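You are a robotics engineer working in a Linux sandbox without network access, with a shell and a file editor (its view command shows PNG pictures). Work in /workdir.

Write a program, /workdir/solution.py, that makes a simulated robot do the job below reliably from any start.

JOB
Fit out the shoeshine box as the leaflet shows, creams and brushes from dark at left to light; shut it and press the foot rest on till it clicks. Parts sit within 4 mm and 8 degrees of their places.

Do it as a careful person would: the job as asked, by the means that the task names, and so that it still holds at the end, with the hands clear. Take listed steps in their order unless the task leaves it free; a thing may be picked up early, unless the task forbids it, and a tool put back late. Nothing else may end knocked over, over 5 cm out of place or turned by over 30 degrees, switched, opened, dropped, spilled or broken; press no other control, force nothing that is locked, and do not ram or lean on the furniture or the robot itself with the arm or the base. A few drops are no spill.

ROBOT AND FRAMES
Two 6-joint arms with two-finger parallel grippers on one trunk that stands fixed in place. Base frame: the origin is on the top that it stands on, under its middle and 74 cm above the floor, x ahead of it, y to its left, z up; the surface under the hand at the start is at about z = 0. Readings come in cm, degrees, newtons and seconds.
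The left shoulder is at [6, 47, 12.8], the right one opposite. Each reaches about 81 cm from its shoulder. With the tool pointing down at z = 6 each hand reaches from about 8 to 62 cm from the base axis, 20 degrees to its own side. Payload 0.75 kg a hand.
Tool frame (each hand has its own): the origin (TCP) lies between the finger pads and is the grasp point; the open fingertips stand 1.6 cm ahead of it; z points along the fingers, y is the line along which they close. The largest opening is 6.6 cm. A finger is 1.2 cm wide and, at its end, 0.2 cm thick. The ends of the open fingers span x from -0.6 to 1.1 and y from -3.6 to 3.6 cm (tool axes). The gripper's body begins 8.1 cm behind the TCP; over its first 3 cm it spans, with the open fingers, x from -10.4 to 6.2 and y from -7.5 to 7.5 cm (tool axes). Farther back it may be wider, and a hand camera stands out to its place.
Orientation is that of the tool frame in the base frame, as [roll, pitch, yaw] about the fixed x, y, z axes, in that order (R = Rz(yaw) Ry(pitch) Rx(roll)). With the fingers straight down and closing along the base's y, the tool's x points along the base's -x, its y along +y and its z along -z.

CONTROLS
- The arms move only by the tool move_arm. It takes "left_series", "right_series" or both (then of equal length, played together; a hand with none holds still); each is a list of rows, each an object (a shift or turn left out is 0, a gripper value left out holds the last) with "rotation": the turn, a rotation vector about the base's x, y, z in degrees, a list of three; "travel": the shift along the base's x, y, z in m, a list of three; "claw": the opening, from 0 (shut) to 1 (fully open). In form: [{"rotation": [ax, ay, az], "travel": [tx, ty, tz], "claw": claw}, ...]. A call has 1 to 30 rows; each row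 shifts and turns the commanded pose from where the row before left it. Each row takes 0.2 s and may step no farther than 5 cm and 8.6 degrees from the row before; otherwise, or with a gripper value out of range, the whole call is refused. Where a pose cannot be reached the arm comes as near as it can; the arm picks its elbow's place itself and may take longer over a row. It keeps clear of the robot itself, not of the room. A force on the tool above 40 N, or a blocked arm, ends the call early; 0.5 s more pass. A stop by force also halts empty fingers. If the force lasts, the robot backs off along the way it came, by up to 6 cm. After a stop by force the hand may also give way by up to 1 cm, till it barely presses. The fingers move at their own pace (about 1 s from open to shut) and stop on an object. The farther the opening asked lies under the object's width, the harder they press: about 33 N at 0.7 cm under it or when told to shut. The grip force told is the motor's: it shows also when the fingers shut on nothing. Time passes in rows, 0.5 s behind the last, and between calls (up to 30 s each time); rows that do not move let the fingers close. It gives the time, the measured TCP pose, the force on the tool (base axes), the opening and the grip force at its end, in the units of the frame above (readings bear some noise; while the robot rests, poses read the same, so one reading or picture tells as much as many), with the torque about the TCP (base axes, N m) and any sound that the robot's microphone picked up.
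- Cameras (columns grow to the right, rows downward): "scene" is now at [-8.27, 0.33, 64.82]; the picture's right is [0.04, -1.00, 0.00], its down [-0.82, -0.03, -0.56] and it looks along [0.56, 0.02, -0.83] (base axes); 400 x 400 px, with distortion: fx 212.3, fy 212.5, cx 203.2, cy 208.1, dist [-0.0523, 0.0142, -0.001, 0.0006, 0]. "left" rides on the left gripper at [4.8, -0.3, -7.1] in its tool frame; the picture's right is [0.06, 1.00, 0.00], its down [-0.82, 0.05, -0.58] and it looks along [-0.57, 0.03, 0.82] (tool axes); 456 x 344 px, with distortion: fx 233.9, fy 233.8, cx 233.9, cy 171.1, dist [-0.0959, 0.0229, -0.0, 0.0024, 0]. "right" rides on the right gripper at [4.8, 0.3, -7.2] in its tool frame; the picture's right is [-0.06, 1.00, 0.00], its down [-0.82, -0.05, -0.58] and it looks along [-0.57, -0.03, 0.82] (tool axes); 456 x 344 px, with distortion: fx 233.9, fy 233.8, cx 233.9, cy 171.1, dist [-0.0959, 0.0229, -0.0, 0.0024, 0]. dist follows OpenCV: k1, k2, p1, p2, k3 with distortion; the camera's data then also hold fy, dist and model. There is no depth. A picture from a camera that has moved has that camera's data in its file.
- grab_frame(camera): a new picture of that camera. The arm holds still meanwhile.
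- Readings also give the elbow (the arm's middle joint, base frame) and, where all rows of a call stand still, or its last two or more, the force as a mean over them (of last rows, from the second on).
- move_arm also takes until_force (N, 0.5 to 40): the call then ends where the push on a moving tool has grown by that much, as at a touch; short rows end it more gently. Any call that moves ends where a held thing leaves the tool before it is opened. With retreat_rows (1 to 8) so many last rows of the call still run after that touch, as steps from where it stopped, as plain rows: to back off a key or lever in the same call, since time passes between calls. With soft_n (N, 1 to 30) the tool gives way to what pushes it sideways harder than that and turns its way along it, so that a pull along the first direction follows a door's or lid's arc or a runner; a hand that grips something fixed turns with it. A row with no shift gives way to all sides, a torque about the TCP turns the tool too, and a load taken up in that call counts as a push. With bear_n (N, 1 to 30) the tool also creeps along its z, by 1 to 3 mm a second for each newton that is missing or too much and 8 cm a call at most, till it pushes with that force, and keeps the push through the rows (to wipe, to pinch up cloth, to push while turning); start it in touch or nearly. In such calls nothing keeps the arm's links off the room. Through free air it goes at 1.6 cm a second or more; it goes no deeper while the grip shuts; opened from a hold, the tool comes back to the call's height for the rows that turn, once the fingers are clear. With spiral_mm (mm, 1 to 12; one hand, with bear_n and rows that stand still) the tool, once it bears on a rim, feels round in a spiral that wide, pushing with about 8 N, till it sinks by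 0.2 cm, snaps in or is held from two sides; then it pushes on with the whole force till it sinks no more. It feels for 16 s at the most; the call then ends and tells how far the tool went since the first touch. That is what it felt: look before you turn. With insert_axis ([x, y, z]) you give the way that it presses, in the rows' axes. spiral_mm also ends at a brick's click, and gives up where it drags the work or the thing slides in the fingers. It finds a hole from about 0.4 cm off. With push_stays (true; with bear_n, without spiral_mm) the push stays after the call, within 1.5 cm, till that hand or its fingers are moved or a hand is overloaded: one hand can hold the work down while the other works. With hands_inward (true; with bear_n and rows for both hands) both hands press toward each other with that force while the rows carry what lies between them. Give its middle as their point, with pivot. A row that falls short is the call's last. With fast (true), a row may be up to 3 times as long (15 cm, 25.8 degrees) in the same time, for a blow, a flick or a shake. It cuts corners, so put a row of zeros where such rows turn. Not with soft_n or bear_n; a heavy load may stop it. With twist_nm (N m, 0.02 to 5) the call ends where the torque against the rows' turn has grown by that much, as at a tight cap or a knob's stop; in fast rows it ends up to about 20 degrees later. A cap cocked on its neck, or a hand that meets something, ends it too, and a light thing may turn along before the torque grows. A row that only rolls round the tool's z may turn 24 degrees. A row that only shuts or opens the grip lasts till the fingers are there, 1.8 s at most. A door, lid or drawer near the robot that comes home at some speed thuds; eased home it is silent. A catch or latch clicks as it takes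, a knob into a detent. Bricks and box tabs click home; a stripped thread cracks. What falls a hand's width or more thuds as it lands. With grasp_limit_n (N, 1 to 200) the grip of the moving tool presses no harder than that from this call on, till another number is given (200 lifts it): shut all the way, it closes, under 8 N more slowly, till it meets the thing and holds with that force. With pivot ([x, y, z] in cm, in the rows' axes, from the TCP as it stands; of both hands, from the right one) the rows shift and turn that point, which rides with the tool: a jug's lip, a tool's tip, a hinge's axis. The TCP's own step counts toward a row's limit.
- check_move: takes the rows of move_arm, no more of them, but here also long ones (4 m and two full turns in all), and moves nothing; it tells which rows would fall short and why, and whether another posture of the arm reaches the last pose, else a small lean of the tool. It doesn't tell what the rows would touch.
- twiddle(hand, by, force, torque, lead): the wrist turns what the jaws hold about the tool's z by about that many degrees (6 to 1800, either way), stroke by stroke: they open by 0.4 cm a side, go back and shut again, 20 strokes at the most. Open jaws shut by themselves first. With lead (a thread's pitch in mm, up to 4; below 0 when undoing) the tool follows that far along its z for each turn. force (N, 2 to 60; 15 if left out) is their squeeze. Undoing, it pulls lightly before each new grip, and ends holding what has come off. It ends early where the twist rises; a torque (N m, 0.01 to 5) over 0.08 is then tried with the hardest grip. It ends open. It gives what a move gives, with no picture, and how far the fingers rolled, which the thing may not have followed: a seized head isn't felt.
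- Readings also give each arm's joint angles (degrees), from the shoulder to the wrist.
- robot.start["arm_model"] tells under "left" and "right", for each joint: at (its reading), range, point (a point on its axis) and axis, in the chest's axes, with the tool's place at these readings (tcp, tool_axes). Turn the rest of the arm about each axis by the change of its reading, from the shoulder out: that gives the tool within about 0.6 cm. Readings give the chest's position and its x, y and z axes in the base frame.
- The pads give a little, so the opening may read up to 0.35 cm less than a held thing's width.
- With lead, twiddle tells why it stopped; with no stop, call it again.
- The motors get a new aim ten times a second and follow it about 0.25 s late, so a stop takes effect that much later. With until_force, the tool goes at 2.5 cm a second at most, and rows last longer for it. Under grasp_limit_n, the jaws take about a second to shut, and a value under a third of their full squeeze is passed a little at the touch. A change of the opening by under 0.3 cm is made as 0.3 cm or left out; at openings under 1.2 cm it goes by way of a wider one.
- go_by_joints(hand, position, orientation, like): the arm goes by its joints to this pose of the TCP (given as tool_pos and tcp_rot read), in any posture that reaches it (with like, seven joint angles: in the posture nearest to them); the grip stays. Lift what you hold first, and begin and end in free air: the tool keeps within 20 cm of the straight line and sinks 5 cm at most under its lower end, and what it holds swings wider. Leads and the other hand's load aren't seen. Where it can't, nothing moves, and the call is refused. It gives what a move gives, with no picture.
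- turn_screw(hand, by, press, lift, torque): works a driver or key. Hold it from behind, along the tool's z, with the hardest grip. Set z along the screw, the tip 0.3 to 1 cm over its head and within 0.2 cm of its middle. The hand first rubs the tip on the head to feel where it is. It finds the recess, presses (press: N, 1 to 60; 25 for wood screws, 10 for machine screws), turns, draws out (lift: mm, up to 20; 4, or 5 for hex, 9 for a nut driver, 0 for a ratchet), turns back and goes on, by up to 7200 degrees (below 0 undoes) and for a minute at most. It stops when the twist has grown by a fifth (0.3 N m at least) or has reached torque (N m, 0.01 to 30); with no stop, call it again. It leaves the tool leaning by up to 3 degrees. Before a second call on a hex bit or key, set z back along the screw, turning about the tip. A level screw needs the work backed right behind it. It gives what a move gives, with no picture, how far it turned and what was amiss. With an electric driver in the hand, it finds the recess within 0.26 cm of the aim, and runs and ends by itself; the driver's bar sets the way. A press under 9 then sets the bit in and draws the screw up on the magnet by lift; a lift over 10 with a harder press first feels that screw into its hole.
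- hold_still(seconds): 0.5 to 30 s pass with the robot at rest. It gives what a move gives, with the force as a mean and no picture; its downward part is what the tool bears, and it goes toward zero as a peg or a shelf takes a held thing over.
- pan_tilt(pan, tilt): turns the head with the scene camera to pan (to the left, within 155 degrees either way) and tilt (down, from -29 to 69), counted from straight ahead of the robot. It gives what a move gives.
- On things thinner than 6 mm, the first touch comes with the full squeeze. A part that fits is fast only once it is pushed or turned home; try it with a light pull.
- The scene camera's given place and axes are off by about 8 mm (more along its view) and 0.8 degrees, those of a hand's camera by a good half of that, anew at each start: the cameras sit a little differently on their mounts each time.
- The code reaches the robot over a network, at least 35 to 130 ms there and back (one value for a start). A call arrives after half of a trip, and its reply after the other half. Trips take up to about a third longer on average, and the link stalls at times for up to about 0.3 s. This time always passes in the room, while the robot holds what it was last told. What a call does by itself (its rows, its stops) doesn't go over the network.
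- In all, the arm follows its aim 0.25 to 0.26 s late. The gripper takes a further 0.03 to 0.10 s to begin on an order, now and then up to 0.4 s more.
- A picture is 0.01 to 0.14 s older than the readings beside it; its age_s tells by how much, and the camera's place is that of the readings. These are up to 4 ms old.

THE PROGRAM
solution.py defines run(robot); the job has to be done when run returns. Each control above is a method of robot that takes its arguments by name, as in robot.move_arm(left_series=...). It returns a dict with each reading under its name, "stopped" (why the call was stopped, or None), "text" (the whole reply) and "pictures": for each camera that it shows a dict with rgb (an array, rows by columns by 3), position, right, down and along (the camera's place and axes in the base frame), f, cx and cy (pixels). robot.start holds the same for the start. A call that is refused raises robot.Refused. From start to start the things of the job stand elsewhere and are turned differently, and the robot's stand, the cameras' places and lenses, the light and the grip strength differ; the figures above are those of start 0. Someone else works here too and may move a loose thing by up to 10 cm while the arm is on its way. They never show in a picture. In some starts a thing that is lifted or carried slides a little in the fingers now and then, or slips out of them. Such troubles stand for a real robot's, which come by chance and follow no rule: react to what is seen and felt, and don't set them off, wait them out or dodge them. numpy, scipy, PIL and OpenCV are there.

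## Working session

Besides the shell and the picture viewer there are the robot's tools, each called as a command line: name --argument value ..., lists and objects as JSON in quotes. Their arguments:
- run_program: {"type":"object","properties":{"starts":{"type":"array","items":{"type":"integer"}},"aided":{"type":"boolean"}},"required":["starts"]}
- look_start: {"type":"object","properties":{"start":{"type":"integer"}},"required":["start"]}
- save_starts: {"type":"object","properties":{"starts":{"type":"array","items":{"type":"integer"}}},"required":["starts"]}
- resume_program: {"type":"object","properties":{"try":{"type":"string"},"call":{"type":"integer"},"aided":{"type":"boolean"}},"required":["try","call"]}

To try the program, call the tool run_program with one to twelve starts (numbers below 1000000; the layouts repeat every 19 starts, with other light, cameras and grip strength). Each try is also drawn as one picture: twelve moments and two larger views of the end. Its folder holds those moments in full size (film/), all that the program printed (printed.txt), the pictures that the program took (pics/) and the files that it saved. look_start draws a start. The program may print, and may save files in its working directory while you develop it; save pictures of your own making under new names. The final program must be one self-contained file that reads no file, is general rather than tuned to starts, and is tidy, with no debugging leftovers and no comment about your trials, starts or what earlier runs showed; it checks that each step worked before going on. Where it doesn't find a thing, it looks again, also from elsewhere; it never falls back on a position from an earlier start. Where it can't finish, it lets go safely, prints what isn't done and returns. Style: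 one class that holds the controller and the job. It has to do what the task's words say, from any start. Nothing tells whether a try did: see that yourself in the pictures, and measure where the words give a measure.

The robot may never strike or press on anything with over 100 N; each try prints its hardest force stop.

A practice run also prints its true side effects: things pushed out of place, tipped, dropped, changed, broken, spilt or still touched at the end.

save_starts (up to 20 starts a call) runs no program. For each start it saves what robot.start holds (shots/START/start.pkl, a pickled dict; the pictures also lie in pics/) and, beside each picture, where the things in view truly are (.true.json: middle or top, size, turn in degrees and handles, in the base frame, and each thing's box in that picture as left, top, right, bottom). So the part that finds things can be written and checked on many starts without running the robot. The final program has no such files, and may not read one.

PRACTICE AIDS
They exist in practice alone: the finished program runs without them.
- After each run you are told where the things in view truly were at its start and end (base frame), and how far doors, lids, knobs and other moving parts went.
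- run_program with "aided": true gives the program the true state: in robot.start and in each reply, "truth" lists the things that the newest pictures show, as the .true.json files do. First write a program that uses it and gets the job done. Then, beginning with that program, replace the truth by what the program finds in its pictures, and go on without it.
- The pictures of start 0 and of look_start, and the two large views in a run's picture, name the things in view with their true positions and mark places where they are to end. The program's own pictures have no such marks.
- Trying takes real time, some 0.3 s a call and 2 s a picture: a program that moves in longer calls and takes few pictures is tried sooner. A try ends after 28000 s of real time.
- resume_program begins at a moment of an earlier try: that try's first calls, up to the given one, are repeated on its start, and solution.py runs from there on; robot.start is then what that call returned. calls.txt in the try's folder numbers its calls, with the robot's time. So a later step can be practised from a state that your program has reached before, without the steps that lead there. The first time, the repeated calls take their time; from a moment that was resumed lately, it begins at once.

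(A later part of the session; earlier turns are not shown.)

```bash
cd /workdir && cat src/c_vision.py src/e_plan.py
```

```text
# ------------------------------------------------------------------ vision

# Log colours are handled as brightness and two opponent hues.
OPPONENT = np.array([(1 / 3, 1 / 3, 1 / 3), (0.9, 0, -0.9), (-0.6, 1.2, -0.6)], np.float32).T
DARK_OFFSET = 14
# For each colour: the mean of these three, then their spread. The last row is UNKNOWN.
COLOURS = np.array([
    (4.80, -0.35, 0.00, 0.25, 0.08, 0.05),
    (5.20, 0.50, 0.10, 0.25, 0.10, 0.05),
    (4.40, 0.75, -0.10, 0.45, 0.20, 0.07),
    (4.95, 0.50, 0.10, 0.40, 0.13, 0.06),
    (3.85, 0.00, 0.00, 0.40, 0.13, 0.07),
    (4.50, 0.80, -0.15, 0.35, 0.20, 0.07),
    (5.40, 0.05, 0.00, 0.20, 0.10, 0.05),
    (5.30, 0.22, 0.06, 0.20, 0.10, 0.05),
    (4.30, 0.00, 0.00, 0.30, 0.10, 0.06),
    (4.35, 1.10, -0.70, 0.35, 0.30, 0.20),
    (4.80, 0.75, 0.03, 0.35, 0.20, 0.07),
    (4.90, 0.90, 0.25, 0.40, 0.30, 0.15),
    (5.15, 0.05, 0.02, 0.35, 0.10, 0.05),
    (3.90, 0.00, 0.00, 0.40, 0.10, 0.06),
    (4.80, 0.30, 0.00, 0.70, 0.50, 0.20)], np.float32)


def camera(picture):
    rgb = picture["rgb"].astype(np.float32) + DARK_OFFSET
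    grey = rgb.mean(2)
    smooth = (cv2.GaussianBlur(grey, (0, 0), 0.5)[..., None]
              + cv2.GaussianBlur(rgb - grey[..., None], (0, 0), 0.9))
    axes = Rotation.from_matrix(np.c_[picture["right"], picture["down"], picture["along"]])
    return SimpleNamespace(
        image=np.maximum(smooth, 5), size=np.array(grey.shape[::-1]), tint=np.zeros(3),
        focal=np.array([picture["f"], picture.get("fy", picture["f"])]),
        middle=np.array([picture["cx"], picture["cy"]]),
        lens=np.array(picture.get("dist", np.zeros(5)), float),
        given=pose(axes.as_matrix(), picture["position"]))


def distort(cam, m):
    k1, k2, p1, p2, k3 = cam.lens
    x, y = m[..., 0], m[..., 1]
    r2 = np.minimum(x * x + y * y, 4)
    radial = 1 + r2 * (k1 + r2 * (k2 + r2 * k3))
    return np.stack([x * radial + 2 * p1 * x * y + p2 * (r2 + 2 * x * x),
                     y * radial + 2 * p2 * x * y + p1 * (r2 + 2 * y * y)], -1)


def project(cam, points):
    return distort(cam, points[..., :2] / np.maximum(points[..., 2:], 0.5)) * cam.focal + cam.middle


def rays(cam, pixels):
    m = wanted = (pixels - cam.middle) / cam.focal
    for _ in range(5):
        m = m + wanted - distort(cam, m)
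    return unit(np.c_[m, np.ones(len(m))])


def in_picture(cam, points, margin=3):
    pixels = project(cam, points)
    return (points[..., 2] > 2) & ((pixels > margin) & (pixels < cam.size - 1 - margin)).all(-1)


def cast(items, directions):
    """Distance, colour and normal where rays first meet a list of (shape, pose)."""
    depth = np.full(len(directions), 1e3)
    colour, normal = np.full(len(directions), UNKNOWN), np.zeros((len(directions), 3))
    for body, T in items:
        eye, R = inv(T)[:3, 3], T[:3, :3]
        among = rays_near(directions, apply(T, body.centre)[0], norm(body.half))
        local = directions[among] @ R
        for part in body.seen if len(among) else ():
            near = rays_near(local, part.centre - eye, part.radius)
            if not len(near):
                continue
            rate = local[near] @ part.planes[:, :3].T + 1e-12
            t = -(part.planes[:, :3] @ eye + part.planes[:, 3]) / rate
            entries = np.where(rate < 0, t, -1e9)
            first, index = entries.max(1), among[near]
            hit = (first > 0) & (first < np.where(rate > 0, t, 1e9).min(1)) & (first < depth[index])
            index = index[hit]
            depth[index], colour[index] = first[hit], part.colour
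            normal[index] = part.planes[entries[hit].argmax(1), :3] @ R.T
    return depth, colour, normal


def rays_near(directions, centre, radius):
    along = directions @ centre
    return np.nonzero((centre @ centre - along ** 2 < radius ** 2) & (along > -radius))[0]


def trace(cam, body, T, others):
    """The edges of a body that should show: points, pixels, normals, colours, Jacobian."""
    point, direction, face_a, face_b = np.swapaxes(body.samples, 0, 1)
    to_eye = inv(T)[:3, 3] - point
    a, b = (face_a * to_eye).sum(1), (face_b * to_eye).sum(1)
    crease = (a > 0) & (b > 0) & ((face_a * face_b).sum(1) < 0.6)
    keep = ((a * b < 0) | crease) & in_picture(cam, apply(T, point))
    point, direction = point[keep], direction[keep]
    seen = apply(T, point)
    pixel = project(cam, seen)
    rates = np.stack([project(cam, apply(T, point + 0.01 * e)) - pixel for e in np.eye(3)], -1) * 100
    tangent = np.einsum("nij,nj->ni", rates, direction)
    normal = unit(tangent)[:, ::-1] * (-1, 1)
    sides = rays(cam, np.r_[pixel - 0.3 * normal, pixel + 0.3 * normal])
    depth, colour, facing = (v.reshape(2, len(pixel), *v.shape[1:])
                             for v in cast([(body, T), *others], sides))
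    shows = ((colour[0] != colour[1]) | ((facing[0] * facing[1]).sum(1) < 0.8)
             | (np.abs(depth[0] - depth[1]) > 0.6))
    keep = (shows & (np.abs(depth.min(0) - norm(seen)) < 0.15 + 0.005 * norm(seen))
            & (norm(tangent) > 0.25 * cam.focal[0] / norm(seen)))
    if body.seen[0].colour != ROBOT:
        keep &= (colour != ROBOT).all(0)
    slope = np.einsum("nij,ni->nj", rates, normal)
    return SimpleNamespace(pixel=pixel[keep], normal=normal[keep], colour=colour[:, keep],
                           length=norm(tangent[keep]),
                           jacobian=np.c_[slope, np.radians(np.cross(point, slope))][keep])


def contrasts(cam, edges, reach):
    """How strongly the expected change of colour shows at offsets across each edge."""
    offsets = np.arange(-reach - 1, reach + 1.01, 0.5)
    profile = 0
    for aside in (-1.2, 0, 1.2):
        start = edges.pixel + aside * edges.normal[:, ::-1] * (1, -1)
        p = (start[:, None] + offsets[:, None] * edges.normal[:, None]).astype(np.float32)
        profile += cv2.remap(cam.image, p[..., 0], p[..., 1], cv2.INTER_LINEAR,
                             borderMode=cv2.BORDER_REPLICATE) / 3
    profile = (np.log(profile) if reach > 5 else profile / profile.mean(1, keepdims=True)) @ OPPONENT
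    change = 0.5 * (profile[:, 4:] - profile[:, :-4]) + profile[:, 3:-1] - profile[:, 1:-3]
    a, b = edges.colour
    known = (a != UNKNOWN) & (b != UNKNOWN) & (norm(COLOURS[b, :3] - COLOURS[a, :3]) > 0.3)
    size = norm(change)
    match = np.einsum("nok,nk->no", change, unit(COLOURS[b, :3] - COLOURS[a, :3]))
    contrast = np.where(known[:, None], 0.8 * np.maximum(match, 0) + 0.2 * size * (match > -0.3 * size), size)
    return offsets[2:-2], contrast, np.where(known, 1.0, 0.6) * np.minimum(edges.length * 0.1, 1)


def saturate(contrast):
    return contrast ** 2 / (contrast ** 2 + 0.04)


def search(J, offsets, contrast, weight, rounds=5, tries=1200):
    """Cross-entropy search for the best fit, with a unit Gaussian prior."""
    gain = saturate(contrast)
    gain = ((gain - 0.7 * gain.mean(1, keepdims=True)) * weight[:, None]).astype(np.float32)
    random, mean, spread = np.random.default_rng(0), np.zeros(6), np.eye(6)
    for _ in range(rounds):
        u = np.r_[[mean], random.multivariate_normal(mean, spread, tries)]
        blur = max(1.0, 0.5 * np.sqrt(((J @ spread) * J).sum(1).mean()))
        index = np.clip(np.round((u @ J.T - offsets[0]) * 2).astype(int), 0, len(offsets) - 1)
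        score = cv2.GaussianBlur(gain, (0, 0), blur, sigmaY=0.01)[np.arange(len(J)), index].sum(1)
        best = u[np.argsort(0.15 * (u ** 2).sum(1) - 100 * score / (weight.sum() + 10))[:tries // 25]]
        mean, spread = best.mean(0), 1.3 * np.cov(best.T) + 1e-6 * np.eye(6)
    return mean


def refine(J, offsets, contrast, weight, u, widths):
    """Robust least squares onto the nearest contrast peaks; gives the data's information."""
    a, b, c = contrast[:, :-2], contrast[:, 1:-1], contrast[:, 2:]
    is_peak = (b > a) & (b >= c)
    order = np.argsort(-b * is_peak, 1)[:, :5]
    place = offsets[1:-1] + 0.25 * (a - c) / np.minimum(a - 2 * b + c, -1e-6) * is_peak
    place, height = (np.take_along_axis(v, order, 1) for v in (place, saturate(b * is_peak)))
    step = np.zeros(6)
    for width in widths:
        share = height * np.exp(-0.5 * ((place - (J @ step)[:, None]) / width) ** 2)
        share *= (weight / (3 * width ** 2) / (share.sum(1) + 0.15))[:, None]
        information = (J.T * share.sum(1)) @ J
        step = np.linalg.solve(information + np.eye(6), J.T @ (share * place).sum(1) - u)
    found = (height * np.exp(-0.5 * (place - (J @ step)[:, None]) ** 2)).max(1)
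    return u + step, information, found


def align(cam, body, T, covariance, others):
    """Fit a body, expected at pose T in the camera's frame, to the picture's edges.

    The result's small motion is root @ u, where u has a unit Gaussian prior."""
    values, vectors = np.linalg.eigh(covariance)
    root, u = vectors * np.sqrt(np.maximum(values, 1e-10)), np.zeros(6)
    edges = trace(cam, body, T, others)
    if len(edges.pixel) < 12:
        return None
    J = edges.jacobian @ root
    doubt = np.percentile(norm(J), 80)
    if doubt > 1.5:
        u = search(J, *contrasts(cam, edges, int(min(3 * doubt + 4, 40))))
    for reach, widths in ((6, (2.2, 2.2, 1.6, 1.6, 1.2)), (4, (1.5, 1.2, 1, 0.8, 0.8, 0.8)))[int(doubt < 0.7):]:
        if u.any():
            edges = trace(cam, body, T @ motion(root @ u), others)
        if len(edges.pixel) < 12:
            return None
        offsets, contrast, weight = contrasts(cam, edges, reach)
        u, information, edges.found = refine(edges.jacobian @ root, offsets, contrast, weight, u, widths)
    return SimpleNamespace(root=root, u=u, information=information, pose=T @ motion(root @ u),
                           quality=edges.found @ weight / weight.sum(), amount=weight.sum(), edges=edges)


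def hues(cam, pixels):
    column, row = np.round(pixels).astype(int).T
    return np.log(cam.image[row, column]) @ OPPONENT - cam.tint


def likelihood(values, colour):
    """Log density of colour values, with a floor for whatever is not modelled."""
    mean, spread = COLOURS[colour, :3], COLOURS[colour, 3:]
    return np.log(np.exp(-0.5 * (((values - mean) / spread) ** 2).sum(-1)) / spread.prod(-1) + 8)


def grid(low, high, step):
    return np.stack(np.meshgrid(*(np.arange(a, b, step) for a, b in zip(low, high))), -1)


def balance(cam, items):
    """Estimate the picture's exposure and colour cast from the things that are known."""
    pixels = grid((4, 4), cam.size - 4, 8).reshape(-1, 2)
    colour = cast(items, rays(cam, pixels))[1]
    known = (colour != UNKNOWN) & (colour != ROBOT)
    pixels, mean, spread = pixels[known], COLOURS[colour[known], :3], COLOURS[colour[known], 3:]
    for slack in (3, 2, 1.5, 1):
        error = hues(cam, pixels) - mean
        weight = np.exp(-0.5 * ((error / spread / slack) ** 2).sum(1))[:, None] / spread ** 2
        cam.tint = cam.tint + (weight * error).sum(0) / (weight.sum(0) + 100)


def evidence(cam, body, T, others):
    """How much better the colours fit with the body than without: the sum, and the pixels."""
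    corners = apply(T, body.centre + body.half * np.array(list(np.ndindex(2, 2, 2))) * 2 - body.half)
    pixels = np.clip(project(cam, corners), 0, cam.size - 1)
    low, high = pixels.min(0), pixels.max(0)
    step = max(1, round(np.sqrt(np.prod(high - low) / 1500)))
    pixels = grid(np.ceil(low), high, step).reshape(-1, 2)
    directions = rays(cam, pixels)
    depth, colour, _ = cast([(body, T)], directions)
    pixels, directions, depth, colour = (v[colour != UNKNOWN] for v in (pixels, directions, depth, colour))
    behind, other, _ = cast(others, directions)
    shows = (depth < behind) & (other != ROBOT)
    values = hues(cam, pixels[shows])
    gain = likelihood(values, colour[shows]) - likelihood(values, other[shows])
    return gain.sum() * step ** 2, shows.sum() * step ** 2


# ---------------------------------------------------------------- planning

def handling(turns, pinches, gate=0.0, askew=0.0, drops=(0.1,), tilts=((0, 0),)):
    """How a kind of part is handled.

    turns: in how many ways, about its z, it looks the same.
    pinches: (closing axis, width, cost, points) of the places where it can be held.
    gate: the height over its seat at which it enters a groove or hole.
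    askew: how far it is turned to pass the box's rim.
    drops, tilts: the heights and the tilts (axis, degrees) at which it may be let go."""
    releases = [(pose(turn(axis, tilt), (0, 0, drop + 2 * np.radians(abs(tilt)))),
                 drop * (0.3 if gate else 1) + 0.04 * abs(tilt))
                for drop in drops for axis, tilt in tilts]
    return SimpleNamespace(turns=pose(turn(2, np.arange(turns) * 360 / turns)), pinches=pinches,
                           gate=gate, askew=askew, releases=releases)


def spots(xs, ys, zs):
    return [(x, y, z) for x in xs for y in ys for z in zs]


JAR = handling(24, [(0, 4.7, 0.1, [(0, 0, 4.3)]), (0, 4.54, 0, [(0, 0, 2.4)])], drops=(0.1, 0.5))
BRUSH = handling(2, [(0, 4, 0, spots([0], (-3.6, -2.4, -1.2, 0, 1.2, 2.4, 3.6), [2.7]))],
                 drops=(0.1, 0.5, 0.9), tilts=[(1, tilt) for tilt in (0, -3, 3, -6, 6)])
HANDLING = {
    "long divider": handling(1, [(0, 0.6, 0, spots([0], (-10.5, -9, -7.5, -6.5, 6.5, 7.5, 9, 10.5), (2, 2.8)))],
                             gate=4.1, askew=15, drops=(0.1, 1.5)),
    "short divider": handling(2, [(0, 0.6, 0, spots([0], (-2.6, -1.3, 0, 1.3, 2.6), (2, 2.8)))],
                              gate=4.1, drops=(0.1, 1.5)),
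    "black cream": JAR, "brown cream": JAR, "white cream": JAR,
    "black brush": BRUSH, "cream brush": BRUSH,
    "lid": handling(2, [(0, 4, 0, spots([0], (-1, 0, 1), [2.8]))], gate=0.55, drops=(0,)),
    "foot rest": handling(1, [(0, 4, 0, spots([0], (-2.6, -1.8), [1.1])), (0, 5, 0.5, spots([0], (1.4, 2.2), [1.5]))],
                          gate=1.05, drops=(0.3,)),
    "dauber": handling(24, [(0, 2.5, 0, [(0, 0, 6.9)]), (0, 1.16, 0.5, [(0, 0, 4)])],
                       gate=2.5, drops=(0.1, 1)),
    "shoe horn": handling(2, [(1, 0.4, 0, spots([0], [0], (3.5, 5, 6.5, 8, 9.2)))],
                          gate=3.5, drops=(0.1, 1.5)),
}
# The leaflet's steps: the part, what it sits on, and its place there.
STEPS = (
    ("long divider", "box", at(0, 0, 0.8)),
    ("short divider", "box", at(-3.9, -4, 0.8, 90)),
    ("short divider", "box", at(-3.9, 4, 0.8, 90)),
    ("short divider", "box", at(3.9, 0, 0.8, 90)),
    ("black cream", "box", at(-3.9, -8.1, 0.8)),
    ("brown cream", "box", at(-3.9, 0, 0.8)),
    ("white cream", "box", at(-3.9, 8.1, 0.8)),
    ("black brush", "box", at(3.9, -6.15, 0.8)),
    ("cream brush", "box", at(3.9, 6.15, 0.8)),
    ("lid", "box", at(0, 0, 6.85)),
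    ("foot rest", "lid", at(0, 0, 4.45)),
    ("dauber", "box", at(-3.2, 14.9, 0.5)),
    ("dauber", "box", at(3.2, 14.9, 0.5)),
    ("shoe horn", "box", at(0, -14.85, 0.5)),
)

LOWEST = np.array([-170, -60, 27, -168, 12, -168])
HIGHEST = np.array([170, 67, 150, 168, 108, 168])
EASY = np.array([10, 6, 14, 15, 15, 15])  # a joint this far inside its range costs nothing
LEVERS = np.array([1, 1, 0.8, 0.35, 0.35, 0.25])  # cm that the hand moves for a degree
ARM_ROOM, PALM_ROOM = (1.0, 3.0), (0.7, 2.2)  # the least room, and ample room
STANDOFF = 6.0
HANDOVER_COST = 2.5
SKEW_COST = 0.2


def strain(room, least, ample):
    """Nothing with ample room, 1 with the least that is allowed, infinite below that."""
    return np.where(room < least, np.inf, (np.maximum(ample - room, 0) / (ample - least)) ** 2)


def posture_cost(q):
    return strain(np.minimum(q - LOWEST, HIGHEST - q), 0, EASY).sum(-1)


def arm_clearance(obstacles, upper, fore):
    return np.minimum(clearance(obstacles, upper, UPPER_BALLS, ARM_ROOM[1]),
                      clearance(obstacles, fore, FORE_BALLS, ARM_ROOM[1]))


def reach_cost(arm, stations, width, obstacles, finger_room):
    """The cost of the worst of some tool poses, for many such sets (the first index is the station's)."""
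    q = solve(arm, np.array(stations))
    leaps = np.abs(np.diff(q, axis=0)).max((0, 2), initial=0) > 45
    costs = posture_cost(q) + np.where(leaps, np.inf, 0)
    width = np.broadcast_to(width, q.shape[1])
    for angles, cost in zip(q, costs):
        for check in (
                lambda k: strain(arm_clearance(obstacles, *links(arm, angles[k])[:2]), *ARM_ROOM),
                lambda k: strain(clearance(obstacles, links(arm, angles[k])[2], PALM_BALLS, PALM_ROOM[1]), *PALM_ROOM),
                lambda k: strain(clearance(obstacles, links(arm, angles[k])[2], finger_balls(width[k]),
                                           finger_room[1]), *finger_room)):
            left = np.isfinite(costs).all(0)
            cost[left] += check(left)
    return costs.max(0)


@lru_cache(maxsize=None)
def grasps(kind):
    """Tool poses in the part's frame that hold it, with their widths and costs."""
    poses, widths, costs, body = [], [], [], SHAPES[kind]
    for axis, width, cost, points in HANDLING[kind].pinches:
        facing = np.roll(np.eye(3), axis - 1, 0) @ turn(1, np.arange(0, 360, 10))
        for point in points:
            for flip in (0, 180):
                poses += list(pose(facing @ turn(2, flip), point) @ at(*-PINCH))
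                widths += [width] * len(facing)
                costs += [cost + 0.08 * norm(point - body.centre)] * len(facing)
    poses, widths, costs, itself = np.array(poses), np.array(widths), np.array(costs), [(body, at())]
    keep = ((clearance(itself, poses, finger_balls(widths + 0.7), 1) > 0.25)
            & (clearance(itself, poses, PALM_BALLS, 2) > 1))
    return SimpleNamespace(poses=poses[keep], widths=widths[keep], costs=costs[keep])


@lru_cache(maxsize=None)
def all_grasps(kind):
    """The same for each of the turns in which the part looks alike."""
    table, turns = grasps(kind), HANDLING[kind].turns
    return SimpleNamespace(poses=(turns[:, None] @ table.poses).reshape(-1, 4, 4),
                           widths=np.tile(table.widths, len(turns)), costs=np.tile(table.costs, len(turns)))


def varied(poses, costs, count, apart=2.5):
    """The indices of some cheap tool poses that differ from each other."""
    marks = apply(poses, np.array([PINCH, PINCH, PINCH, (2, 0, -6)])).reshape(-1, 12)
    costs, chosen = costs.copy(), []
    while len(chosen) < count and np.isfinite(costs.min()):
        chosen.append(costs.argmin())
        costs[norm(marks - marks[chosen[-1]]) < apart] = np.inf
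    return np.array(chosen, int)


def backed(T, length):
    return T @ at(z=-length)


def picking_cost(arm, tools, widths, obstacles, rise):
    """For each tool pose, the least cost of picking there, and the pose, a little askew if need be."""
    best, where = np.full(len(tools), np.inf), tools.copy()
    pinches = apply(tools, PINCH[None])[:, 0]
    for skew in (0, -5, 5, -10, 10):
        T = shifted(at(yaw=skew) @ shifted(tools, -pinches), pinches)
        stations = [T, backed(T, STANDOFF / 2), backed(T, STANDOFF), shifted(T, rise * Z)]
        cost = SKEW_COST * abs(skew) + reach_cost(arm, stations, widths + 0.6, obstacles, (0.15, 0.9))
        better = cost < best
        best[better], where[better] = cost[better], T[better]
    return best, where


def placing_cost(arm, kind, seat, rise, grips, widths, obstacles):
    """For each grip, the least cost of putting the part on its seat, and the pose to let go in."""
    turns = HANDLING[kind].turns
    best, where = np.full(len(grips), np.inf), np.zeros((len(grips), 4, 4))
    for release, extra in HANDLING[kind].releases:
        tools = ((release @ turns)[:, None] @ grips).reshape(-1, 4, 4)
        stations = [seat @ shifted(tools, height * Z) for height in np.array([0, 0.4, 1]) * (rise - release[2, 3])]
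        cost = extra + reach_cost(arm, stations, np.tile(widths + 0.4, len(turns)), obstacles, (0.05, 0.6))
        cost = cost.reshape(len(turns), -1) + (0.3 * np.arange(2)[:, None] if len(turns) == 2 else 0)
        better = cost.min(0) < best
        best[better], where[better] = cost.min(0)[better], (release @ turns)[cost.argmin(0)][better]
    return best, where


def sharing_cost(grip, width, others, widths):
    """The cost of a second hand taking hold beside a first that then draws back."""
    first = [(body, backed(grip, back)) for back in (0, STANDOFF)
             for body in (fingers_shape(round(width + 1, 1)), link_shape(PALM))]
    cost = np.zeros(len(others))
    for back in (0, STANDOFF):
        left = np.isfinite(cost)
        cost[left] += strain(clearance(first, backed(others[left], back), PALM_BALLS, 3.5), 1.5, 3.5)
        left = np.isfinite(cost)
        cost[left] += strain(clearance(first, backed(others[left], back), finger_balls(widths[left] + 1.2), 1.5), 0.5, 1.5)
    return cost


@lru_cache(maxsize=None)
def sharing_row(kind, k):
    """For each grasp of a kind, the cost of sharing the part with grasp k."""
    table, every = grasps(kind), all_grasps(kind)
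    costs = sharing_cost(table.poses[k], table.widths[k], every.poses, every.widths)
    return costs.reshape(-1, len(table.poses)).min(0)


def relay_cost(kind, onward):
    """For each grasp, the cost of handing over to another hand whose grasps cost this much."""
    table = grasps(kind)
    rows = [onward[k] + sharing_row(kind, k) for k in varied(table.poses, onward, 12, 4)]
    return HANDOVER_COST + table.costs + np.min(rows + [np.full(len(onward), np.inf)], 0)


@lru_cache(maxsize=1)
def attitudes():
    return Rotation.random(1500, random_state=0).as_matrix()


def meeting(giver, grip, taker, other, places, obstacles):
    """The least cost of a hand-over at one of some places, and the part's pose there."""
    parts = pose(attitudes()[:, None], places).reshape(-1, 4, 4) @ at(*-(grip[:3, 3] + other[:3, 3]) / 2)
    sides = ((giver, grip), (taker, other))
    ease = 0.02 * parts[:, 2, 3] + 0.002 * angle_between(parts[:, :3, 2], Z)
    rough = ease + sum(posture_cost(solve(arm, backed(parts @ G, back))) for arm, G in sides for back in (0, STANDOFF))
    few = np.argsort(rough)[:150]
    cost = ease[few] + sum(reach_cost(arm, [parts[few] @ G, backed(parts[few] @ G, STANDOFF)], WIDEST, obstacles, (3, 5))
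                           for arm, G in sides)
    return cost.min(), parts[few[cost.argmin()]]


def viewpoints(mount, target, distances, tilts):
    """Tool poses from which the hand's camera has a point in the free part of its picture."""
    toward = turn(2, np.arange(0, 360, 20))[:, None] @ turn(1, 180 - np.array(tilts))
    eyes = pose(toward, target).reshape(-1, 1, 4, 4) @ pose(position=-np.outer(distances, Z))
    return eyes.reshape(-1, 1, 4, 4) @ pose(turn(2, np.arange(0, 360, 20)) @ turn(0, -15)) @ inv(mount)


def resample(points, lengths, shares):
    along = np.r_[0, np.cumsum(lengths + 1e-9)]
    return np.stack([np.interp(shares * along[-1], along, column) for column in points.T], -1)


def best_route(arm, routes, load, obstacles):
    """Of some routes through joint space with the same ends, the roomiest short one."""
    lengths = norm(np.diff(routes, axis=1) * LEVERS)
    count = int(lengths.sum(1).max() / 2.5) + 8
    q = np.array([resample(route, steps, np.linspace(0, 1, count)) for route, steps in zip(routes, lengths)])
    upper, fore, tool = links(arm, q)
    cost = 0.02 * lengths.sum(1) + np.where((q < LOWEST - 5) | (q > HIGHEST + 2), np.inf, 0).sum((1, 2))
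    for room, least, ample in ((arm_clearance(obstacles, upper, fore), 1.2, ARM_ROOM[1]),
                               (clearance(obstacles, tool, PALM_BALLS, 4), 1.5, 4),
                               (clearance(obstacles, tool, load, 4), 1.5, 4)):
        least = min(least, room[0, [0, -1]].min() - 0.2)
        cost += strain(room, least, ample).mean(1) * lengths.sum(1) * 0.5
    return routes[cost.argmin()] if np.isfinite(cost.min()) else None
```

```bash
cd /workdir && cat src/f_job.py
```

```text
# ------------------------------------------------------------- the controller

PLAY = 0.7 * np.array([0.25, 0.85, 0.7, 0.2, 0.3, 0.25])  # how far friction holds each joint back
ARM_DOUBT = (1, 1, 1, 3, 3, 3, 1)  # the offsets of the six joints, and the sag
MOUNT_DOUBT = (0.28, 0.28, 0.4, 0.45, 0.45, 0.45)
HEAD_DOUBT = (0.6, 0.6, 0.9, 0.7, 0.7, 0.7)
PARKED = np.array([0, -5, 72, 0, 85, 0])


def spread(doubt, frame=at()):
    """The covariance of small motions whose parts are independent in the given frame."""
    root = adjoint(frame) * np.array(doubt)
    return root @ root.T


def sag(arm, q):
    """How hard the hand's weight pulls on each joint."""
    heights = links(arm, q[..., None, :] + 0.01 * np.eye(7, 6, -1))[2][..., 2, 3]
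    return (heights[..., :1] - heights[..., 1:]) / 0.01


def tool_reading(reply, name):
    rotation = Rotation.from_euler("xyz", reply[name + "_tcp_rot"], degrees=True)
    return pose(rotation.as_matrix(), reply[name + "_tool_pos"])


class ShoeshineJob:
    """Keeps track of the scene, moves the arms and works through the leaflet's steps."""

    def __init__(self, robot):
        self.robot, start = robot, robot.start
        self.covariance, self.nodes, self.things = np.zeros((0, 0)), [], []
        self.arms = [self.add_arm(name, start) for name in HANDS]
        self.arms[0].other, self.arms[1].other = self.arms[::-1]
        self.head = self.add_node(None, camera(start["pictures"]["scene"]).given, spread(HEAD_DOUBT), name="scene")
        self.add_thing("table", at(), np.zeros((6, 6)))

    # ------------------------------------------------------------ the filter

    def extend(self, covariance):
        size = len(self.covariance)
        self.covariance = block_diag(self.covariance, covariance)
        return slice(size, len(self.covariance))

    def add_node(self, parent, local, covariance, **fields):
        """A frame whose uncertain pose is given in its parent's frame."""
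        node = SimpleNamespace(parent=parent, local=local, index=self.extend(covariance), **fields)
        self.nodes.append(node)
        return node

    def add_thing(self, kind, local, covariance, parent=None, body=None):
        thing = self.add_node(parent, local, covariance, kind=kind, body=body or SHAPES[kind], step=None, missed=0)
        self.things.append(thing)
        return thing

    def add_arm(self, name, start):
        arm = arm_geometry(start["arm_model"][name], np.array(start["chest position"]))
        arm.name, arm.held, arm.width = name, None, start[name + "_gripper_width"]
        arm.index, arm.errors = self.extend(np.diag(np.square(ARM_DOUBT))), np.zeros(7)
        arm.reading = arm.command = solve(arm, tool_reading(start, name))
        arm.lead, arm.side = np.zeros(6), np.zeros(6)
        arm.lens = camera(start["pictures"][name])
        arm.mount = inv(tool_reading(start, name)) @ arm.lens.given
        arm.eye = self.add_node(arm, arm.mount, spread(MOUNT_DOUBT), name=name)
        self.refresh(arm)
        return arm

    def offsets(self, arm, q):
        return arm.errors[:6] + arm.errors[6] * sag(arm, q)

    def refresh(self, arm):
        """Where the arm truly is, and how that depends on its errors."""
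        arm.angles = arm.reading + self.offsets(arm, arm.reading)
        arm.upper_pose, arm.fore_pose, arm.pose = links(arm, arm.angles)
        moved = links(arm, arm.angles + 0.001 * np.eye(6))[2] @ inv(arm.pose)
        rates = np.array([twist(T) for T in moved]).T / 0.001
        arm.slopes = np.c_[rates, rates @ sag(arm, arm.reading)]

    def note(self, arm, tool):
        """Take in a new reading of the tool's pose; the offsets drift as the joints move."""
        reading = solve(arm, tool)
        drift = 0.12 ** 2 * np.minimum(norm(reading - arm.reading) / 60, 1) * np.array([0.3, 0.5, 0.5, 1, 1, 1, 0.1])
        self.covariance[arm.index, arm.index] += np.diag(drift)
        arm.reading = reading
        self.refresh(arm)

    def place_of(self, node):
        if node is None:
            return at()
        return node.pose if hasattr(node, "eye") else self.place_of(node.parent) @ node.local

    def slopes(self, node):
        """How a frame moves, in the base frame, with the filter's errors."""
        if node is None:
            return np.zeros((6, len(self.covariance)))
        is_arm = hasattr(node, "eye")
        H = self.slopes(None if is_arm else node.parent)
        H[:, node.index] = node.slopes if is_arm else adjoint(self.place_of(node))
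        return H

    def relative_slopes(self, node, other):
        return adjoint(inv(self.place_of(node))) @ (self.slopes(node) - self.slopes(other))

    def reset(self, thing, parent, local, covariance):
        thing.parent, thing.local, thing.missed = parent, local, 0
        self.covariance[thing.index] = self.covariance[:, thing.index] = 0
        self.covariance[thing.index, thing.index] = covariance

    def loosen(self, thing, covariance):
        self.covariance[thing.index, thing.index] += covariance

    def update(self, H, fit):
        gain = self.covariance @ H.T @ np.linalg.inv(fit.root).T
        self.covariance -= gain @ (np.eye(6) - np.linalg.inv(np.eye(6) + fit.information)) @ gain.T
        change = gain @ fit.u
        for node in self.nodes:
            node.local = node.local @ motion(change[node.index])
        for arm in self.arms:
            arm.errors = arm.errors + change[arm.index]
            self.refresh(arm)

    # ---------------------------------------------------------------- seeing

    def bodies(self, *without):
        return [(t.body, self.place_of(t)) for t in self.things if all(t is not w for w in without)]

    def arm_bodies(self, arm, grown=0.0):
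        return [(fingers_shape(round(arm.width, 1), grown), arm.pose), (link_shape(PALM, 3 * grown), arm.pose),
                (link_shape(FOREARM, 6 * grown), arm.fore_pose), (link_shape(UPPER_ARM, 6 * grown), arm.upper_pose)]

    def scenery(self, eye, *without):
        """All that a camera may see, in its own frame."""
        items, W = self.bodies(*without), inv(self.place_of(eye))
        for arm in self.arms:
            items += self.arm_bodies(arm, 0.06)[:1] if arm.eye is eye else self.arm_bodies(arm, 0.25)
        return [(body, W @ T) for body, T in items]

    def measure(self, cam, eye, node, others):
        """Fit a thing to a picture, and let the filter learn from a good fit."""
        T, H = inv(self.place_of(eye)) @ self.place_of(node), self.relative_slopes(node, eye)
        blur = 0.012 + 0.0012 * norm(apply(T, node.body.centre)[0])
        noise = spread([blur] * 3 + [np.degrees(blur / norm(node.body.half))] * 3, at(*node.body.centre))
        fit = align(cam, node.body, T, H @ self.covariance @ H.T + noise, others)
        if fit and fit.quality > 0.33 and fit.u @ fit.u < 25:
            self.update(H, fit)
        return fit

    def look(self, eye, last=None):
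        """Take a picture and measure all things in it, the surest first."""
        cam = camera(self.robot.grab_frame(camera=eye.name)["pictures"][eye.name])
        if eye.parent:
            self.note(eye.parent, cam.given @ inv(eye.parent.mount))
        for thing in sorted(self.things[1:], key=lambda t: (t is last, t.kind != "box", -norm(t.body.half))):
            thing.fit = self.measure(cam, eye, thing, self.scenery(eye, thing))
        return cam

    def check_mount(self, arm, cam):
        """The open fingers show where the camera sits on the hand."""
        fingers = SimpleNamespace(parent=arm, local=at(), body=fingers_shape(round(arm.width, 2), sections=2))
        H = -adjoint(inv(arm.pose)) @ (self.slopes(arm.eye) - self.slopes(arm))
        fit = align(cam, fingers.body, inv(arm.eye.local), H @ self.covariance @ H.T + spread([0.02] * 3 + [0.1] * 3), [])
        if fit and fit.quality > 0.3:
            self.update(H, fit)
        return fit

    # ---------------------------------------------------------------- moving

    def call(self, arm, rows, **options):
        """One call of move_arm; a call that ends early leaves the commanded pose unknown."""
        reply = self.robot.move_arm(**{arm.name + "_series": rows}, **options)
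        for each in self.arms:
            self.note(each, tool_reading(reply, each.name))
            each.width = reply[each.name + "_gripper_width"]
        if options or reply["stopped"] or "reach" in reply["text"]:
            arm.command, arm.side = arm.reading + arm.lead * ("the measured one" not in reply["text"]), np.zeros(6)
        if "travel" in rows[0] and (reply["stopped"] or "reach" in reply["text"]):
            raise RuntimeError(f"the {arm.name} arm was stopped: {reply['stopped'] or 'out of reach'}")
        return reply

    def send(self, arm, commands):
        """Play commanded joint angles as rows of shifts and turns."""
        rows, before = [], links(arm, arm.command)[2]
        for T in links(arm, np.clip(commands, LOWEST - 5, HIGHEST + 3))[2]:
            travel, rotation = T[:3, 3] - before[:3, 3], twist(T @ inv(before))[3:]
            count = int(max(norm(travel) / 4.8, norm(rotation) / 8.4)) + 1
            rows += [{"travel": (travel / count / 100).tolist(), "rotation": (rotation / count).tolist()}] * count
            before = T
        arm.command = solve(arm, before)
        for first in range(0, len(rows), 30):
            self.call(arm, rows[first:first + 30])

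    def drive(self, arm, path, pace):
        """Follow true joint angles, leading each joint by its friction and its sag."""
        tools = links(arm, path)[2]
        turns = Rotation.from_matrix(tools[1:, :3, :3] @ np.swapaxes(tools[:-1, :3, :3], 1, 2)).magnitude()
        efforts = np.maximum(norm(np.diff(tools[:, :3, 3], axis=0)), np.degrees(turns) / 1.8) / pace
        time = np.linspace(0, 1, int(efforts.sum()) + 3)[1:]
        path = resample(path, efforts, time - 0.05 * np.sin(2 * np.pi * time))
        path = path - self.offsets(arm, path)
        commands, anchor, far = [], arm.reading, norm(path[-1] - arm.reading) > 5
        for q in path:
            moves = np.abs(q - anchor) > 0.1
            arm.side, anchor = np.where(moves, np.sign(q - anchor), arm.side), np.where(moves, q, anchor)
            commands.append(q + arm.lead + arm.side * PLAY)
        self.send(arm, commands + commands[-1:] * int(far))
        arm.lead = np.clip(arm.lead + (1 if far else 0.7) * (path[-1] - arm.reading), -6, 6)

    def glide(self, arm, target, pace=1.0):
        """Move the tool straight to a pose."""
        rotation, travel = twist(target @ inv(arm.pose))[3:], target[:3, 3] - arm.pose[:3, 3]
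        shares = np.linspace(0, 1, 12)[:, None]
        turns = Rotation.from_rotvec(shares * rotation, degrees=True).as_matrix()
        path = solve(arm, pose(turns @ arm.pose[:3, :3], arm.pose[:3, 3] + shares * travel))
        if (path < LOWEST - 5).any() or (path > HIGHEST + 3).any() or np.abs(np.diff(path, axis=0)).max() > 20:
            raise RuntimeError(f"the {arm.name} arm cannot move straight there")
        self.drive(arm, path, pace)

    def nudge(self, arm, step):
        """Shift the commanded pose a little; a reversal of the waist needs an extra push."""
        across = turn(2, arm.angles[0])[:, 1]
        if abs(step @ across) > 0.04:
            step = step + 0.2 * across * (np.sign(step @ across) - arm.side[0])
        shares = np.linspace(0, 1, int(norm(step) / 0.55) + 2)[1:, None]
        commands = solve(arm, shifted(links(arm, arm.command)[2], shares * step))
        arm.side = np.clip(arm.side + (commands[-1] - arm.command) / PLAY, -1, 1)
        self.send(arm, commands)

    def shake(self, arm, target, tilting=True):
        """Move a little toward a pose in a fading circle, which frees the joints from their friction."""
        change = twist(target @ inv(arm.pose))[3:] * (tilting, tilting, 1)
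        pinch = apply(arm.pose, arm.held.local[:3, 3])[0]
        goal = shifted(motion(np.r_[0, 0, 0, change]) @ shifted(arm.pose, -pinch), apply(target, arm.held.local[:3, 3])[0])
        goal[:2, 3] = 0.7 * goal[:2, 3] + 0.3 * arm.pose[:2, 3]
        step = solve(arm, goal) - arm.angles - arm.side * PLAY
        rates = (solve(arm, shifted(arm.pose, 0.1 * np.array([X, Y]))) - arm.angles).T @ (10, 10j)
        time = np.arange(1, 17)[:, None] / 16
        swing = (0.15 * (1 - time) * rates + (1.6 - 0.6 * time) * PLAY * rates / np.abs(rates)) * (time < 1)
        self.send(arm, arm.command + step * np.minimum(2.5 * time, 1) + (swing * np.exp(6.4j * np.pi * time)).real)
        arm.side = np.zeros(6)

    def load(self, arm):
        """The balls of the fingers and of what they hold, in the tool frame."""
        balls = finger_balls(arm.width)[::2]
        if arm.held:
            points = arm.held.body.samples[:, 0]
            points = apply(arm.held.local, points[::max(1, len(points) // 120)])
            balls = np.r_[balls, np.c_[points, np.zeros(len(points))]]
        return balls

    def obstacles(self, arm, *without):
        """What an arm has to keep clear of when it travels."""
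        return self.bodies(arm.held, *without) + self.arm_bodies(arm.other)

    def travel(self, arm, goal):
        """Go to true joint angles, lifting the arm on the way as far as it needs."""
        lifts = np.outer((0, 5, 11, 19, 32), np.eye(6)[1])
        for attempt in range(2):
            routes = np.array([(arm.angles, arm.angles - a, goal - b, goal) for a in lifts for b in lifts])
            route = best_route(arm, routes, self.load(arm), self.obstacles(arm))
            if route is not None:
                lengths = norm(np.diff(route, axis=0) * LEVERS)
                return self.drive(arm, resample(route, lengths, np.linspace(0, 1, 120)), 3.0)
        raise RuntimeError(f"no free way for the {arm.name} arm")

    def park(self, arm):
        goal = PARKED * (1, 1, 1, 0, 1, 0) + np.clip(arm.angles, -60, 60) * (0, 0, 0, 0.5, 0, 1)
        if norm((goal - arm.angles)[:3]) > 8:
            self.travel(arm, goal)

    def set_opening(self, arm, width):
        if width == 0 or abs(width - arm.width) > 0.2:
            self.call(arm, [{"claw": min(width / WIDEST, 1.0)}])

    def opening_for(self, tool, width, obstacles):
        """The widest useful opening around a part that leaves the fingers some room."""
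        spares = np.array([2.0, 1.5, 1.1, 0.8, 0.5])
        openings = np.clip(width + spares, 1.25, WIDEST)
        room = clearance(obstacles[2:], tool, finger_balls(openings), 2)
        return openings[np.argmax(np.minimum(spares / 2, room) + 0.01 * spares)]

    # ---------------------------------------------------------------- skills

    def seat_of(self, step):
        _, support, place = STEPS[step]
        return self.place_of(self.thing(support)) @ place

    def thing(self, kind):
        return next(t for t in self.things if t.kind == kind)

    def rise_for(self, step):
        """How high over its seat a part is clear of the box."""
        kind, _, place = STEPS[step]
        inside = place[2, 3] < 1 and abs(place[1, 3]) < 12
        return 2.2 + (7.4 - place[2, 3] if inside else HANDLING[kind].gate)

    def placing(self, arm, thing, step, grips, widths):
        return placing_cost(arm, thing.kind, self.seat_of(step), self.rise_for(step), grips, widths, self.bodies(thing))

    def way_costs(self, thing, step, starts):
        """For each arm and grasp: the cost of starting with it and getting the part to its seat."""
        table = grasps(thing.kind)
        latest = [self.placing(arm, thing, step, table.poses, table.widths)[0] + table.costs for arm in self.arms]
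        totals = starts + np.tile(latest, len(HANDLING[thing.kind].turns))
        for passes in range(1, 4):
            if totals.min() < starts.min() + passes * HANDOVER_COST + 0.5:
                break
            latest = [relay_cost(thing.kind, costs) for costs in latest[::-1]]
            totals = np.minimum(totals, starts + np.tile(latest, len(HANDLING[thing.kind].turns)))
        if np.isinf(totals.min()):
            raise RuntimeError(f"no way to get the {thing.kind} to its place")
        return totals

    def plan_pick(self, thing, step):
        """The arm and the grasp with which a part gets to its seat most easily."""
        table, T = all_grasps(thing.kind), self.place_of(thing)
        costs, tools = zip(*(picking_cost(arm, T @ table.poses, table.widths, self.bodies(thing), 3.2)
                             for arm in self.arms))
        totals = self.way_costs(thing, step, np.array(costs))
        side, k = np.unravel_index(totals.argmin(), totals.shape)
        return SimpleNamespace(cost=totals.min(), arm=self.arms[side], grip=table.poses[k], width=table.widths[k],
                               tool=inv(T) @ tools[side][k])

    def plan_handover(self, thing, step):
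        """Where the other hand takes over the held part, and with which grasp."""
        table, giver, grip = all_grasps(thing.kind), thing.parent, inv(thing.local)
        sharing = sharing_cost(grip, giver.width, table.poses, table.widths)
        costs = self.way_costs(thing, step, np.array([sharing + (np.inf if arm is giver else 0)
                                                      for arm in self.arms])).min(0)
        places = apply(self.place_of(self.thing("box")), np.array(spots((-6, 1), (-8, 0, 8), (17, 22))))
        best = SimpleNamespace(cost=np.inf)
        for k in varied(table.poses, costs, 20):
            if costs[k] + 0.7 < best.cost:
                extra, part = meeting(giver, grip, giver.other, table.poses[k], places, self.bodies(thing))
                if costs[k] + extra < best.cost:
                    best = SimpleNamespace(cost=costs[k] + extra, part=part, grip=table.poses[k], width=table.widths[k])
        if np.isinf(best.cost):
            raise RuntimeError(f"no way to hand over the {thing.kind}")
        return best

    def take_hold(self, arm, thing, grip, width, tool):
        """Bring the fingers around a part, shut them, and make sure that they hold it."""
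        def aim(back):
            return backed(self.place_of(thing) @ tool, back)

        self.set_opening(arm, self.opening_for(aim(0), width, self.obstacles(arm, thing)))
        self.travel(arm, solve(arm, aim(STANDOFF)))
        for back in (STANDOFF / 2, 0):
            self.loosen(thing, spread((0.1, 0.1, 0.03, 0.3, 0.3, 0.8)))
            self.look(arm.eye, thing)
            self.glide(arm, aim(back))
        for _ in range(3):
            error = (apply(aim(0), PINCH) - apply(arm.pose, PINCH))[0]
            if norm(error) > 0.15:
                self.nudge(arm, 0.8 * error)
        held = inv(arm.pose) @ self.place_of(thing)
        self.set_opening(arm, 0)
        if not max(width - 0.5, 0.05) < arm.width < width + 0.4:
            raise RuntimeError(f"the fingers missed the {thing.kind}")
        return held

    def attach(self, arm, thing, grip, held):
        """The pads have centred the part and turned it square to them."""
        pinch, closing = apply(held @ grip, PINCH)[0], (held @ grip)[:3, 1]
        square = motion(np.r_[0, 0, 0, np.degrees(np.cross(closing, Y))])
        local = shifted(square @ shifted(held, -pinch), pinch * (1, 0, 1))
        self.reset(thing, arm, local, spread((0.12, 0.05, 0.12, 1.5, 2, 1.2), inv(local) @ at(*PINCH)))
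        arm.held, arm.grip_width = thing, arm.width

    def pick_up(self, thing, step):
        plan = self.plan_pick(thing, step)
        self.park(plan.arm.other)
        held = self.take_hold(plan.arm, thing, plan.grip, plan.width, plan.tool)
        self.attach(plan.arm, thing, plan.grip, held)
        self.glide(plan.arm, shifted(plan.arm.pose, 3.2 * Z))
        self.look(plan.arm.eye, thing)

    def carry(self, arm, target):
        """Bring the held part to a pose; it may slide in the fingers on the way."""
        thing = arm.held
        self.travel(arm, solve(arm, target @ inv(thing.local)))
        self.loosen(thing, spread((0.2, 0.02, 0.2, 0.7, 2.5, 0.7), inv(thing.local) @ at(*PINCH)))

    def hand_over(self, thing, step):
        giver, taker = thing.parent, thing.parent.other
        way = self.plan_handover(thing, step)
        self.park(taker)
        self.carry(giver, way.part)
        self.look(giver.eye, thing)
        held = self.take_hold(taker, thing, way.grip, way.width, way.grip)
        self.set_opening(giver, max(giver.width + 1.3, 1.5))
        giver.held = None
        self.attach(taker, thing, way.grip, held)
        self.glide(giver, backed(giver.pose, STANDOFF))
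        self.look(giver.eye, thing)
        self.park(giver)

    def watch_from(self, arm, thing, seat, heights):
        """Put the free hand where its camera tells most about a part on its way down."""
        worker = arm.other
        parts = [seat @ at(z=height) for height in heights]
        hands = [(body, T @ inv(thing.local)) for T in parts
                 for body in (fingers_shape(round(worker.width + 1, 1)), link_shape(PALM))]
        obstacles = self.obstacles(arm) + hands + [(thing.body, T) for T in parts]
        tools = viewpoints(arm.eye.local, apply(parts[0], thing.body.centre * 0.5)[0],
                           norm(thing.body.half) * 0.6 + np.array([13, 17, 22]), (25, 40, 55, 68))
        cost = reach_cost(arm, [tools.reshape(-1, 4, 4)], WIDEST, obstacles, (2.5, 4.5)).reshape(tools.shape[:2])
        cost += 0.002 * norm(solve(arm, tools) - arm.angles)
        tools, cost = tools[np.arange(len(cost)), cost.argmin(1)], cost.min(1)
        scene = self.bodies(thing) + hands[:2]
        corners = apply(at(), thing.body.half * np.array([(1, 1, 0), (-1, 1, 0), (1, -1, 0), (-1, -1, 0)]))
        best = (np.inf, None)
        for k in varied(tools, cost, 30, 5):
            W = inv(tools[k] @ arm.eye.local)
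            others = [(body, W @ T) for body, T in scene] + [(fingers_shape(WIDEST), inv(arm.eye.local))]
            edges = trace(arm.lens, thing.body, W @ parts[0], others)
            information = (edges.jacobian.T * np.minimum(edges.length * 0.02, 0.2)) @ edges.jacobian
            prior = spread((0.3, 0.1, 0.3, 1.5, 3, 1.5), inv(thing.local) @ at(*PINCH))
            doubt = np.linalg.inv(np.linalg.inv(prior) + information)
            slopes = np.vstack([adjoint(at(*-corner))[:3] for corner in corners])
            best = min(best, (cost[k] + 15 * np.sqrt(np.trace(slopes @ doubt @ slopes.T) / 4), k))
        if best[1] is not None:
            self.set_opening(arm, WIDEST)
            self.travel(arm, solve(arm, tools[best[1]]))

    def look_with_both(self, arm, thing):
        self.look(arm.other.eye, thing)
        self.look(arm.eye, thing)

    def jostle(self, thing):
        """A held part has touched its seat: it may have turned in the fingers and shoved the box."""
        self.loosen(thing, spread((0.05, 0.02, 0.05, 0.5, 2, 0.5), inv(thing.local) @ at(*PINCH)))
        self.loosen(self.thing("box"), spread((0.08, 0.08, 0, 0, 0, 0.3)))

    def height_of(self, thing, step):
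        """How high over its seat the higher end of a part is."""
        ends = thing.body.half * np.array([(1, 1, 0), (-1, 1, 0), (1, -1, 0), (-1, -1, 0)])
        return apply(inv(self.seat_of(step)) @ self.place_of(thing), ends)[:, 2].max()

    def aim(self, thing, step, release, height):
        """The tool pose that holds a part at a height over its seat."""
        return self.seat_of(step) @ shifted(release, (height - release[2, 3]) * Z) @ inv(thing.local)

    def put_in(self, thing, step, release):
        """Lower the held part onto its seat, let go and draw back."""
        arm, rules, rise, drop = thing.parent, HANDLING[thing.kind], self.rise_for(step), release[2, 3]
        seat = self.seat_of(step) @ shifted(release, -drop * Z)
        entry = min((release @ at(yaw=side * rules.askew) for side in (-1, 1)),
                    key=lambda T: posture_cost(solve(arm, self.aim(thing, step, T, rise))))
        self.carry(arm, self.aim(thing, step, entry, rise) @ thing.local)
        self.watch_from(arm.other, thing, seat, (max(rules.gate, drop) + 1, drop, rise))
        self.look_with_both(arm, thing)
        if rules.askew:
            self.glide(arm, self.aim(thing, step, entry, rise - 1))
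            self.glide(arm, self.aim(thing, step, entry, rules.gate + 1.3))
        self.lower(thing, step, release)

    def feel_in(self, thing, step, release, mode):
        """Work a part down into its groove or hole with a light push; tells whether it went in."""
        arm, gate = thing.parent, HANDLING[thing.kind].gate

        def through():
            self.jostle(thing)
            self.look_with_both(arm, thing)
            return self.height_of(thing, step) < max(gate - 0.65, 0.25)

        self.glide(arm, self.aim(thing, step, release, gate + 1.7))
        self.look_with_both(arm, thing)
        self.glide(arm, self.aim(thing, step, release, gate + 1.1))
        self.nudge(arm, (self.aim(thing, step, release, gate + 0.6) - arm.pose)[:3, 3] * 0.7)
        if mode == 0:
            self.spiral(arm)
            return through()
        push = 0.0
        for _ in range(6):
            before = (inv(self.seat_of(step)) @ self.place_of(thing))[2, 3]
            sink = 1.1 - push
            self.shake(arm, self.aim(thing, step, release, before - sink), tilting=False)
            push = max(1.1 - before + (inv(self.seat_of(step)) @ self.place_of(thing))[2, 3], 0)
            if self.height_of(thing, step) < gate + 0.35 and through():
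                return True
        return False

    def spiral(self, arm):
        self.call(arm, [{}] * 2, bear_n=5, spiral_mm=3, insert_axis=[0, 0, -1])

    def lower(self, thing, step, release):
        arm, rules, drop = thing.parent, HANDLING[thing.kind], release[2, 3]
        if rules.gate:
            for mode in (1, 0, 0, 1, 0):
                done = self.feel_in(thing, step, release, mode)
            if not done and not any(self.feel_in(thing, step, release, k % 2) for k in range(4)):
                raise RuntimeError(f"the {thing.kind} does not go in")
        else:
            self.glide(arm, self.aim(thing, step, release, drop + 4))
            self.look_with_both(arm, thing)
            self.glide(arm, self.aim(thing, step, release, drop + 1.3))
            self.look_with_both(arm, thing)
            for _ in range(4):
                error = (self.aim(thing, step, release, drop) - arm.pose)[:3, 3]
                if error[2] < -0.2:
                    self.nudge(arm, error * (0.7, 0.7, 0.9))
        self.let_go(arm, step, release)
        if thing.kind == "foot rest":
            self.park(arm)
            self.press(thing, (0, 0, 2.1), 28)

    def press(self, thing, spot, force):
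        """Push straight down on a spot of a thing with shut fingertips; tells whether it clicked."""
        leans = turn(2, np.arange(0, 360, 20))[:, None] @ turn(1, 180 - np.arange(0, 50, 7))
        leans = (leans.reshape(-1, 1, 3, 3) @ turn(2, np.arange(0, 360, 30))).reshape(-1, 3, 3)
        tools = pose(leans, apply(self.place_of(thing), np.array(spot))[0]) @ at(*-TIP)
        costs = np.array([reach_cost(arm, [shifted(tools, h * Z) for h in (-2, 0, 3)], 0, self.bodies(thing)[:3], (0.1, 1))
                          for arm in self.arms]) + 0.05 * angle_between(leans[:, :, 2], -Z)
        side, k = np.unravel_index(costs.argmin(), costs.shape)
        arm, tool = self.arms[side], inv(self.place_of(thing)) @ tools[k]
        self.park(arm.other)
        self.travel(arm, solve(arm, shifted(self.place_of(thing) @ tool, 3 * Z)))
        self.look(arm.eye, thing)
        self.set_opening(arm, 0)
        for height in (1.5, 0.5):
            self.glide(arm, shifted(self.place_of(thing) @ tool, height * Z))
        reply = self.call(arm, [{}] * 25, bear_n=force, insert_axis=[0, 0, -1])
        self.glide(arm, shifted(arm.pose, 4 * Z))
        self.set_opening(arm, WIDEST)
        self.loosen(thing, spread((0.05, 0.05, 0.3, 1, 1, 0.5)))
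        self.look(arm.eye, thing)
        return "click" in reply["text"]

    def let_go(self, arm, step, release):
        thing, (_, support, place) = arm.held, STEPS[step]
        clear = self.aim(thing, step, release, self.rise_for(step))
        self.set_opening(arm, self.opening_for(arm.pose, arm.width + 0.1, self.bodies(thing)))
        arm.held, thing.step = None, step
        seated = place @ at(yaw=np.degrees(np.arctan2(release[1, 0], release[0, 0])))
        self.reset(thing, self.thing(support), seated, spread((0.15, 0.15, 0.4, 1.5, 1.5, 1.5)))
        self.glide(arm, shifted(arm.pose, (clear - arm.pose)[2, 3] * Z))
        self.look_with_both(arm, thing)

    def do_step(self, step):
        kind = STEPS[step][0]
        thing = next(t for t in self.things if t.kind == kind and t.step is None)
        self.pick_up(thing, step)
        for _ in range(6):
            arm = thing.parent
            cost, release = self.placing(arm, thing, step, inv(thing.local)[None], np.array([arm.width + 0.1]))
            if np.isfinite(cost[0]):
                self.park(arm.other)
                return self.put_in(thing, step, release[0])
            self.hand_over(thing, step)

    def raise_arms(self):
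        for arm in self.arms:
            raised = np.r_[arm.angles[0], PARKED[1:3], arm.angles[3:]]
            self.drive(arm, np.linspace(arm.angles, raised, 20), 3.0)
            self.drive(arm, np.linspace(arm.angles, PARKED, 20), 3.0)

    def run(self):
        self.raise_arms()
        self.survey()
        for step in range(len(STEPS)):
            self.do_step(step)


def run(robot):
    ShoeshineJob(robot).run()
```

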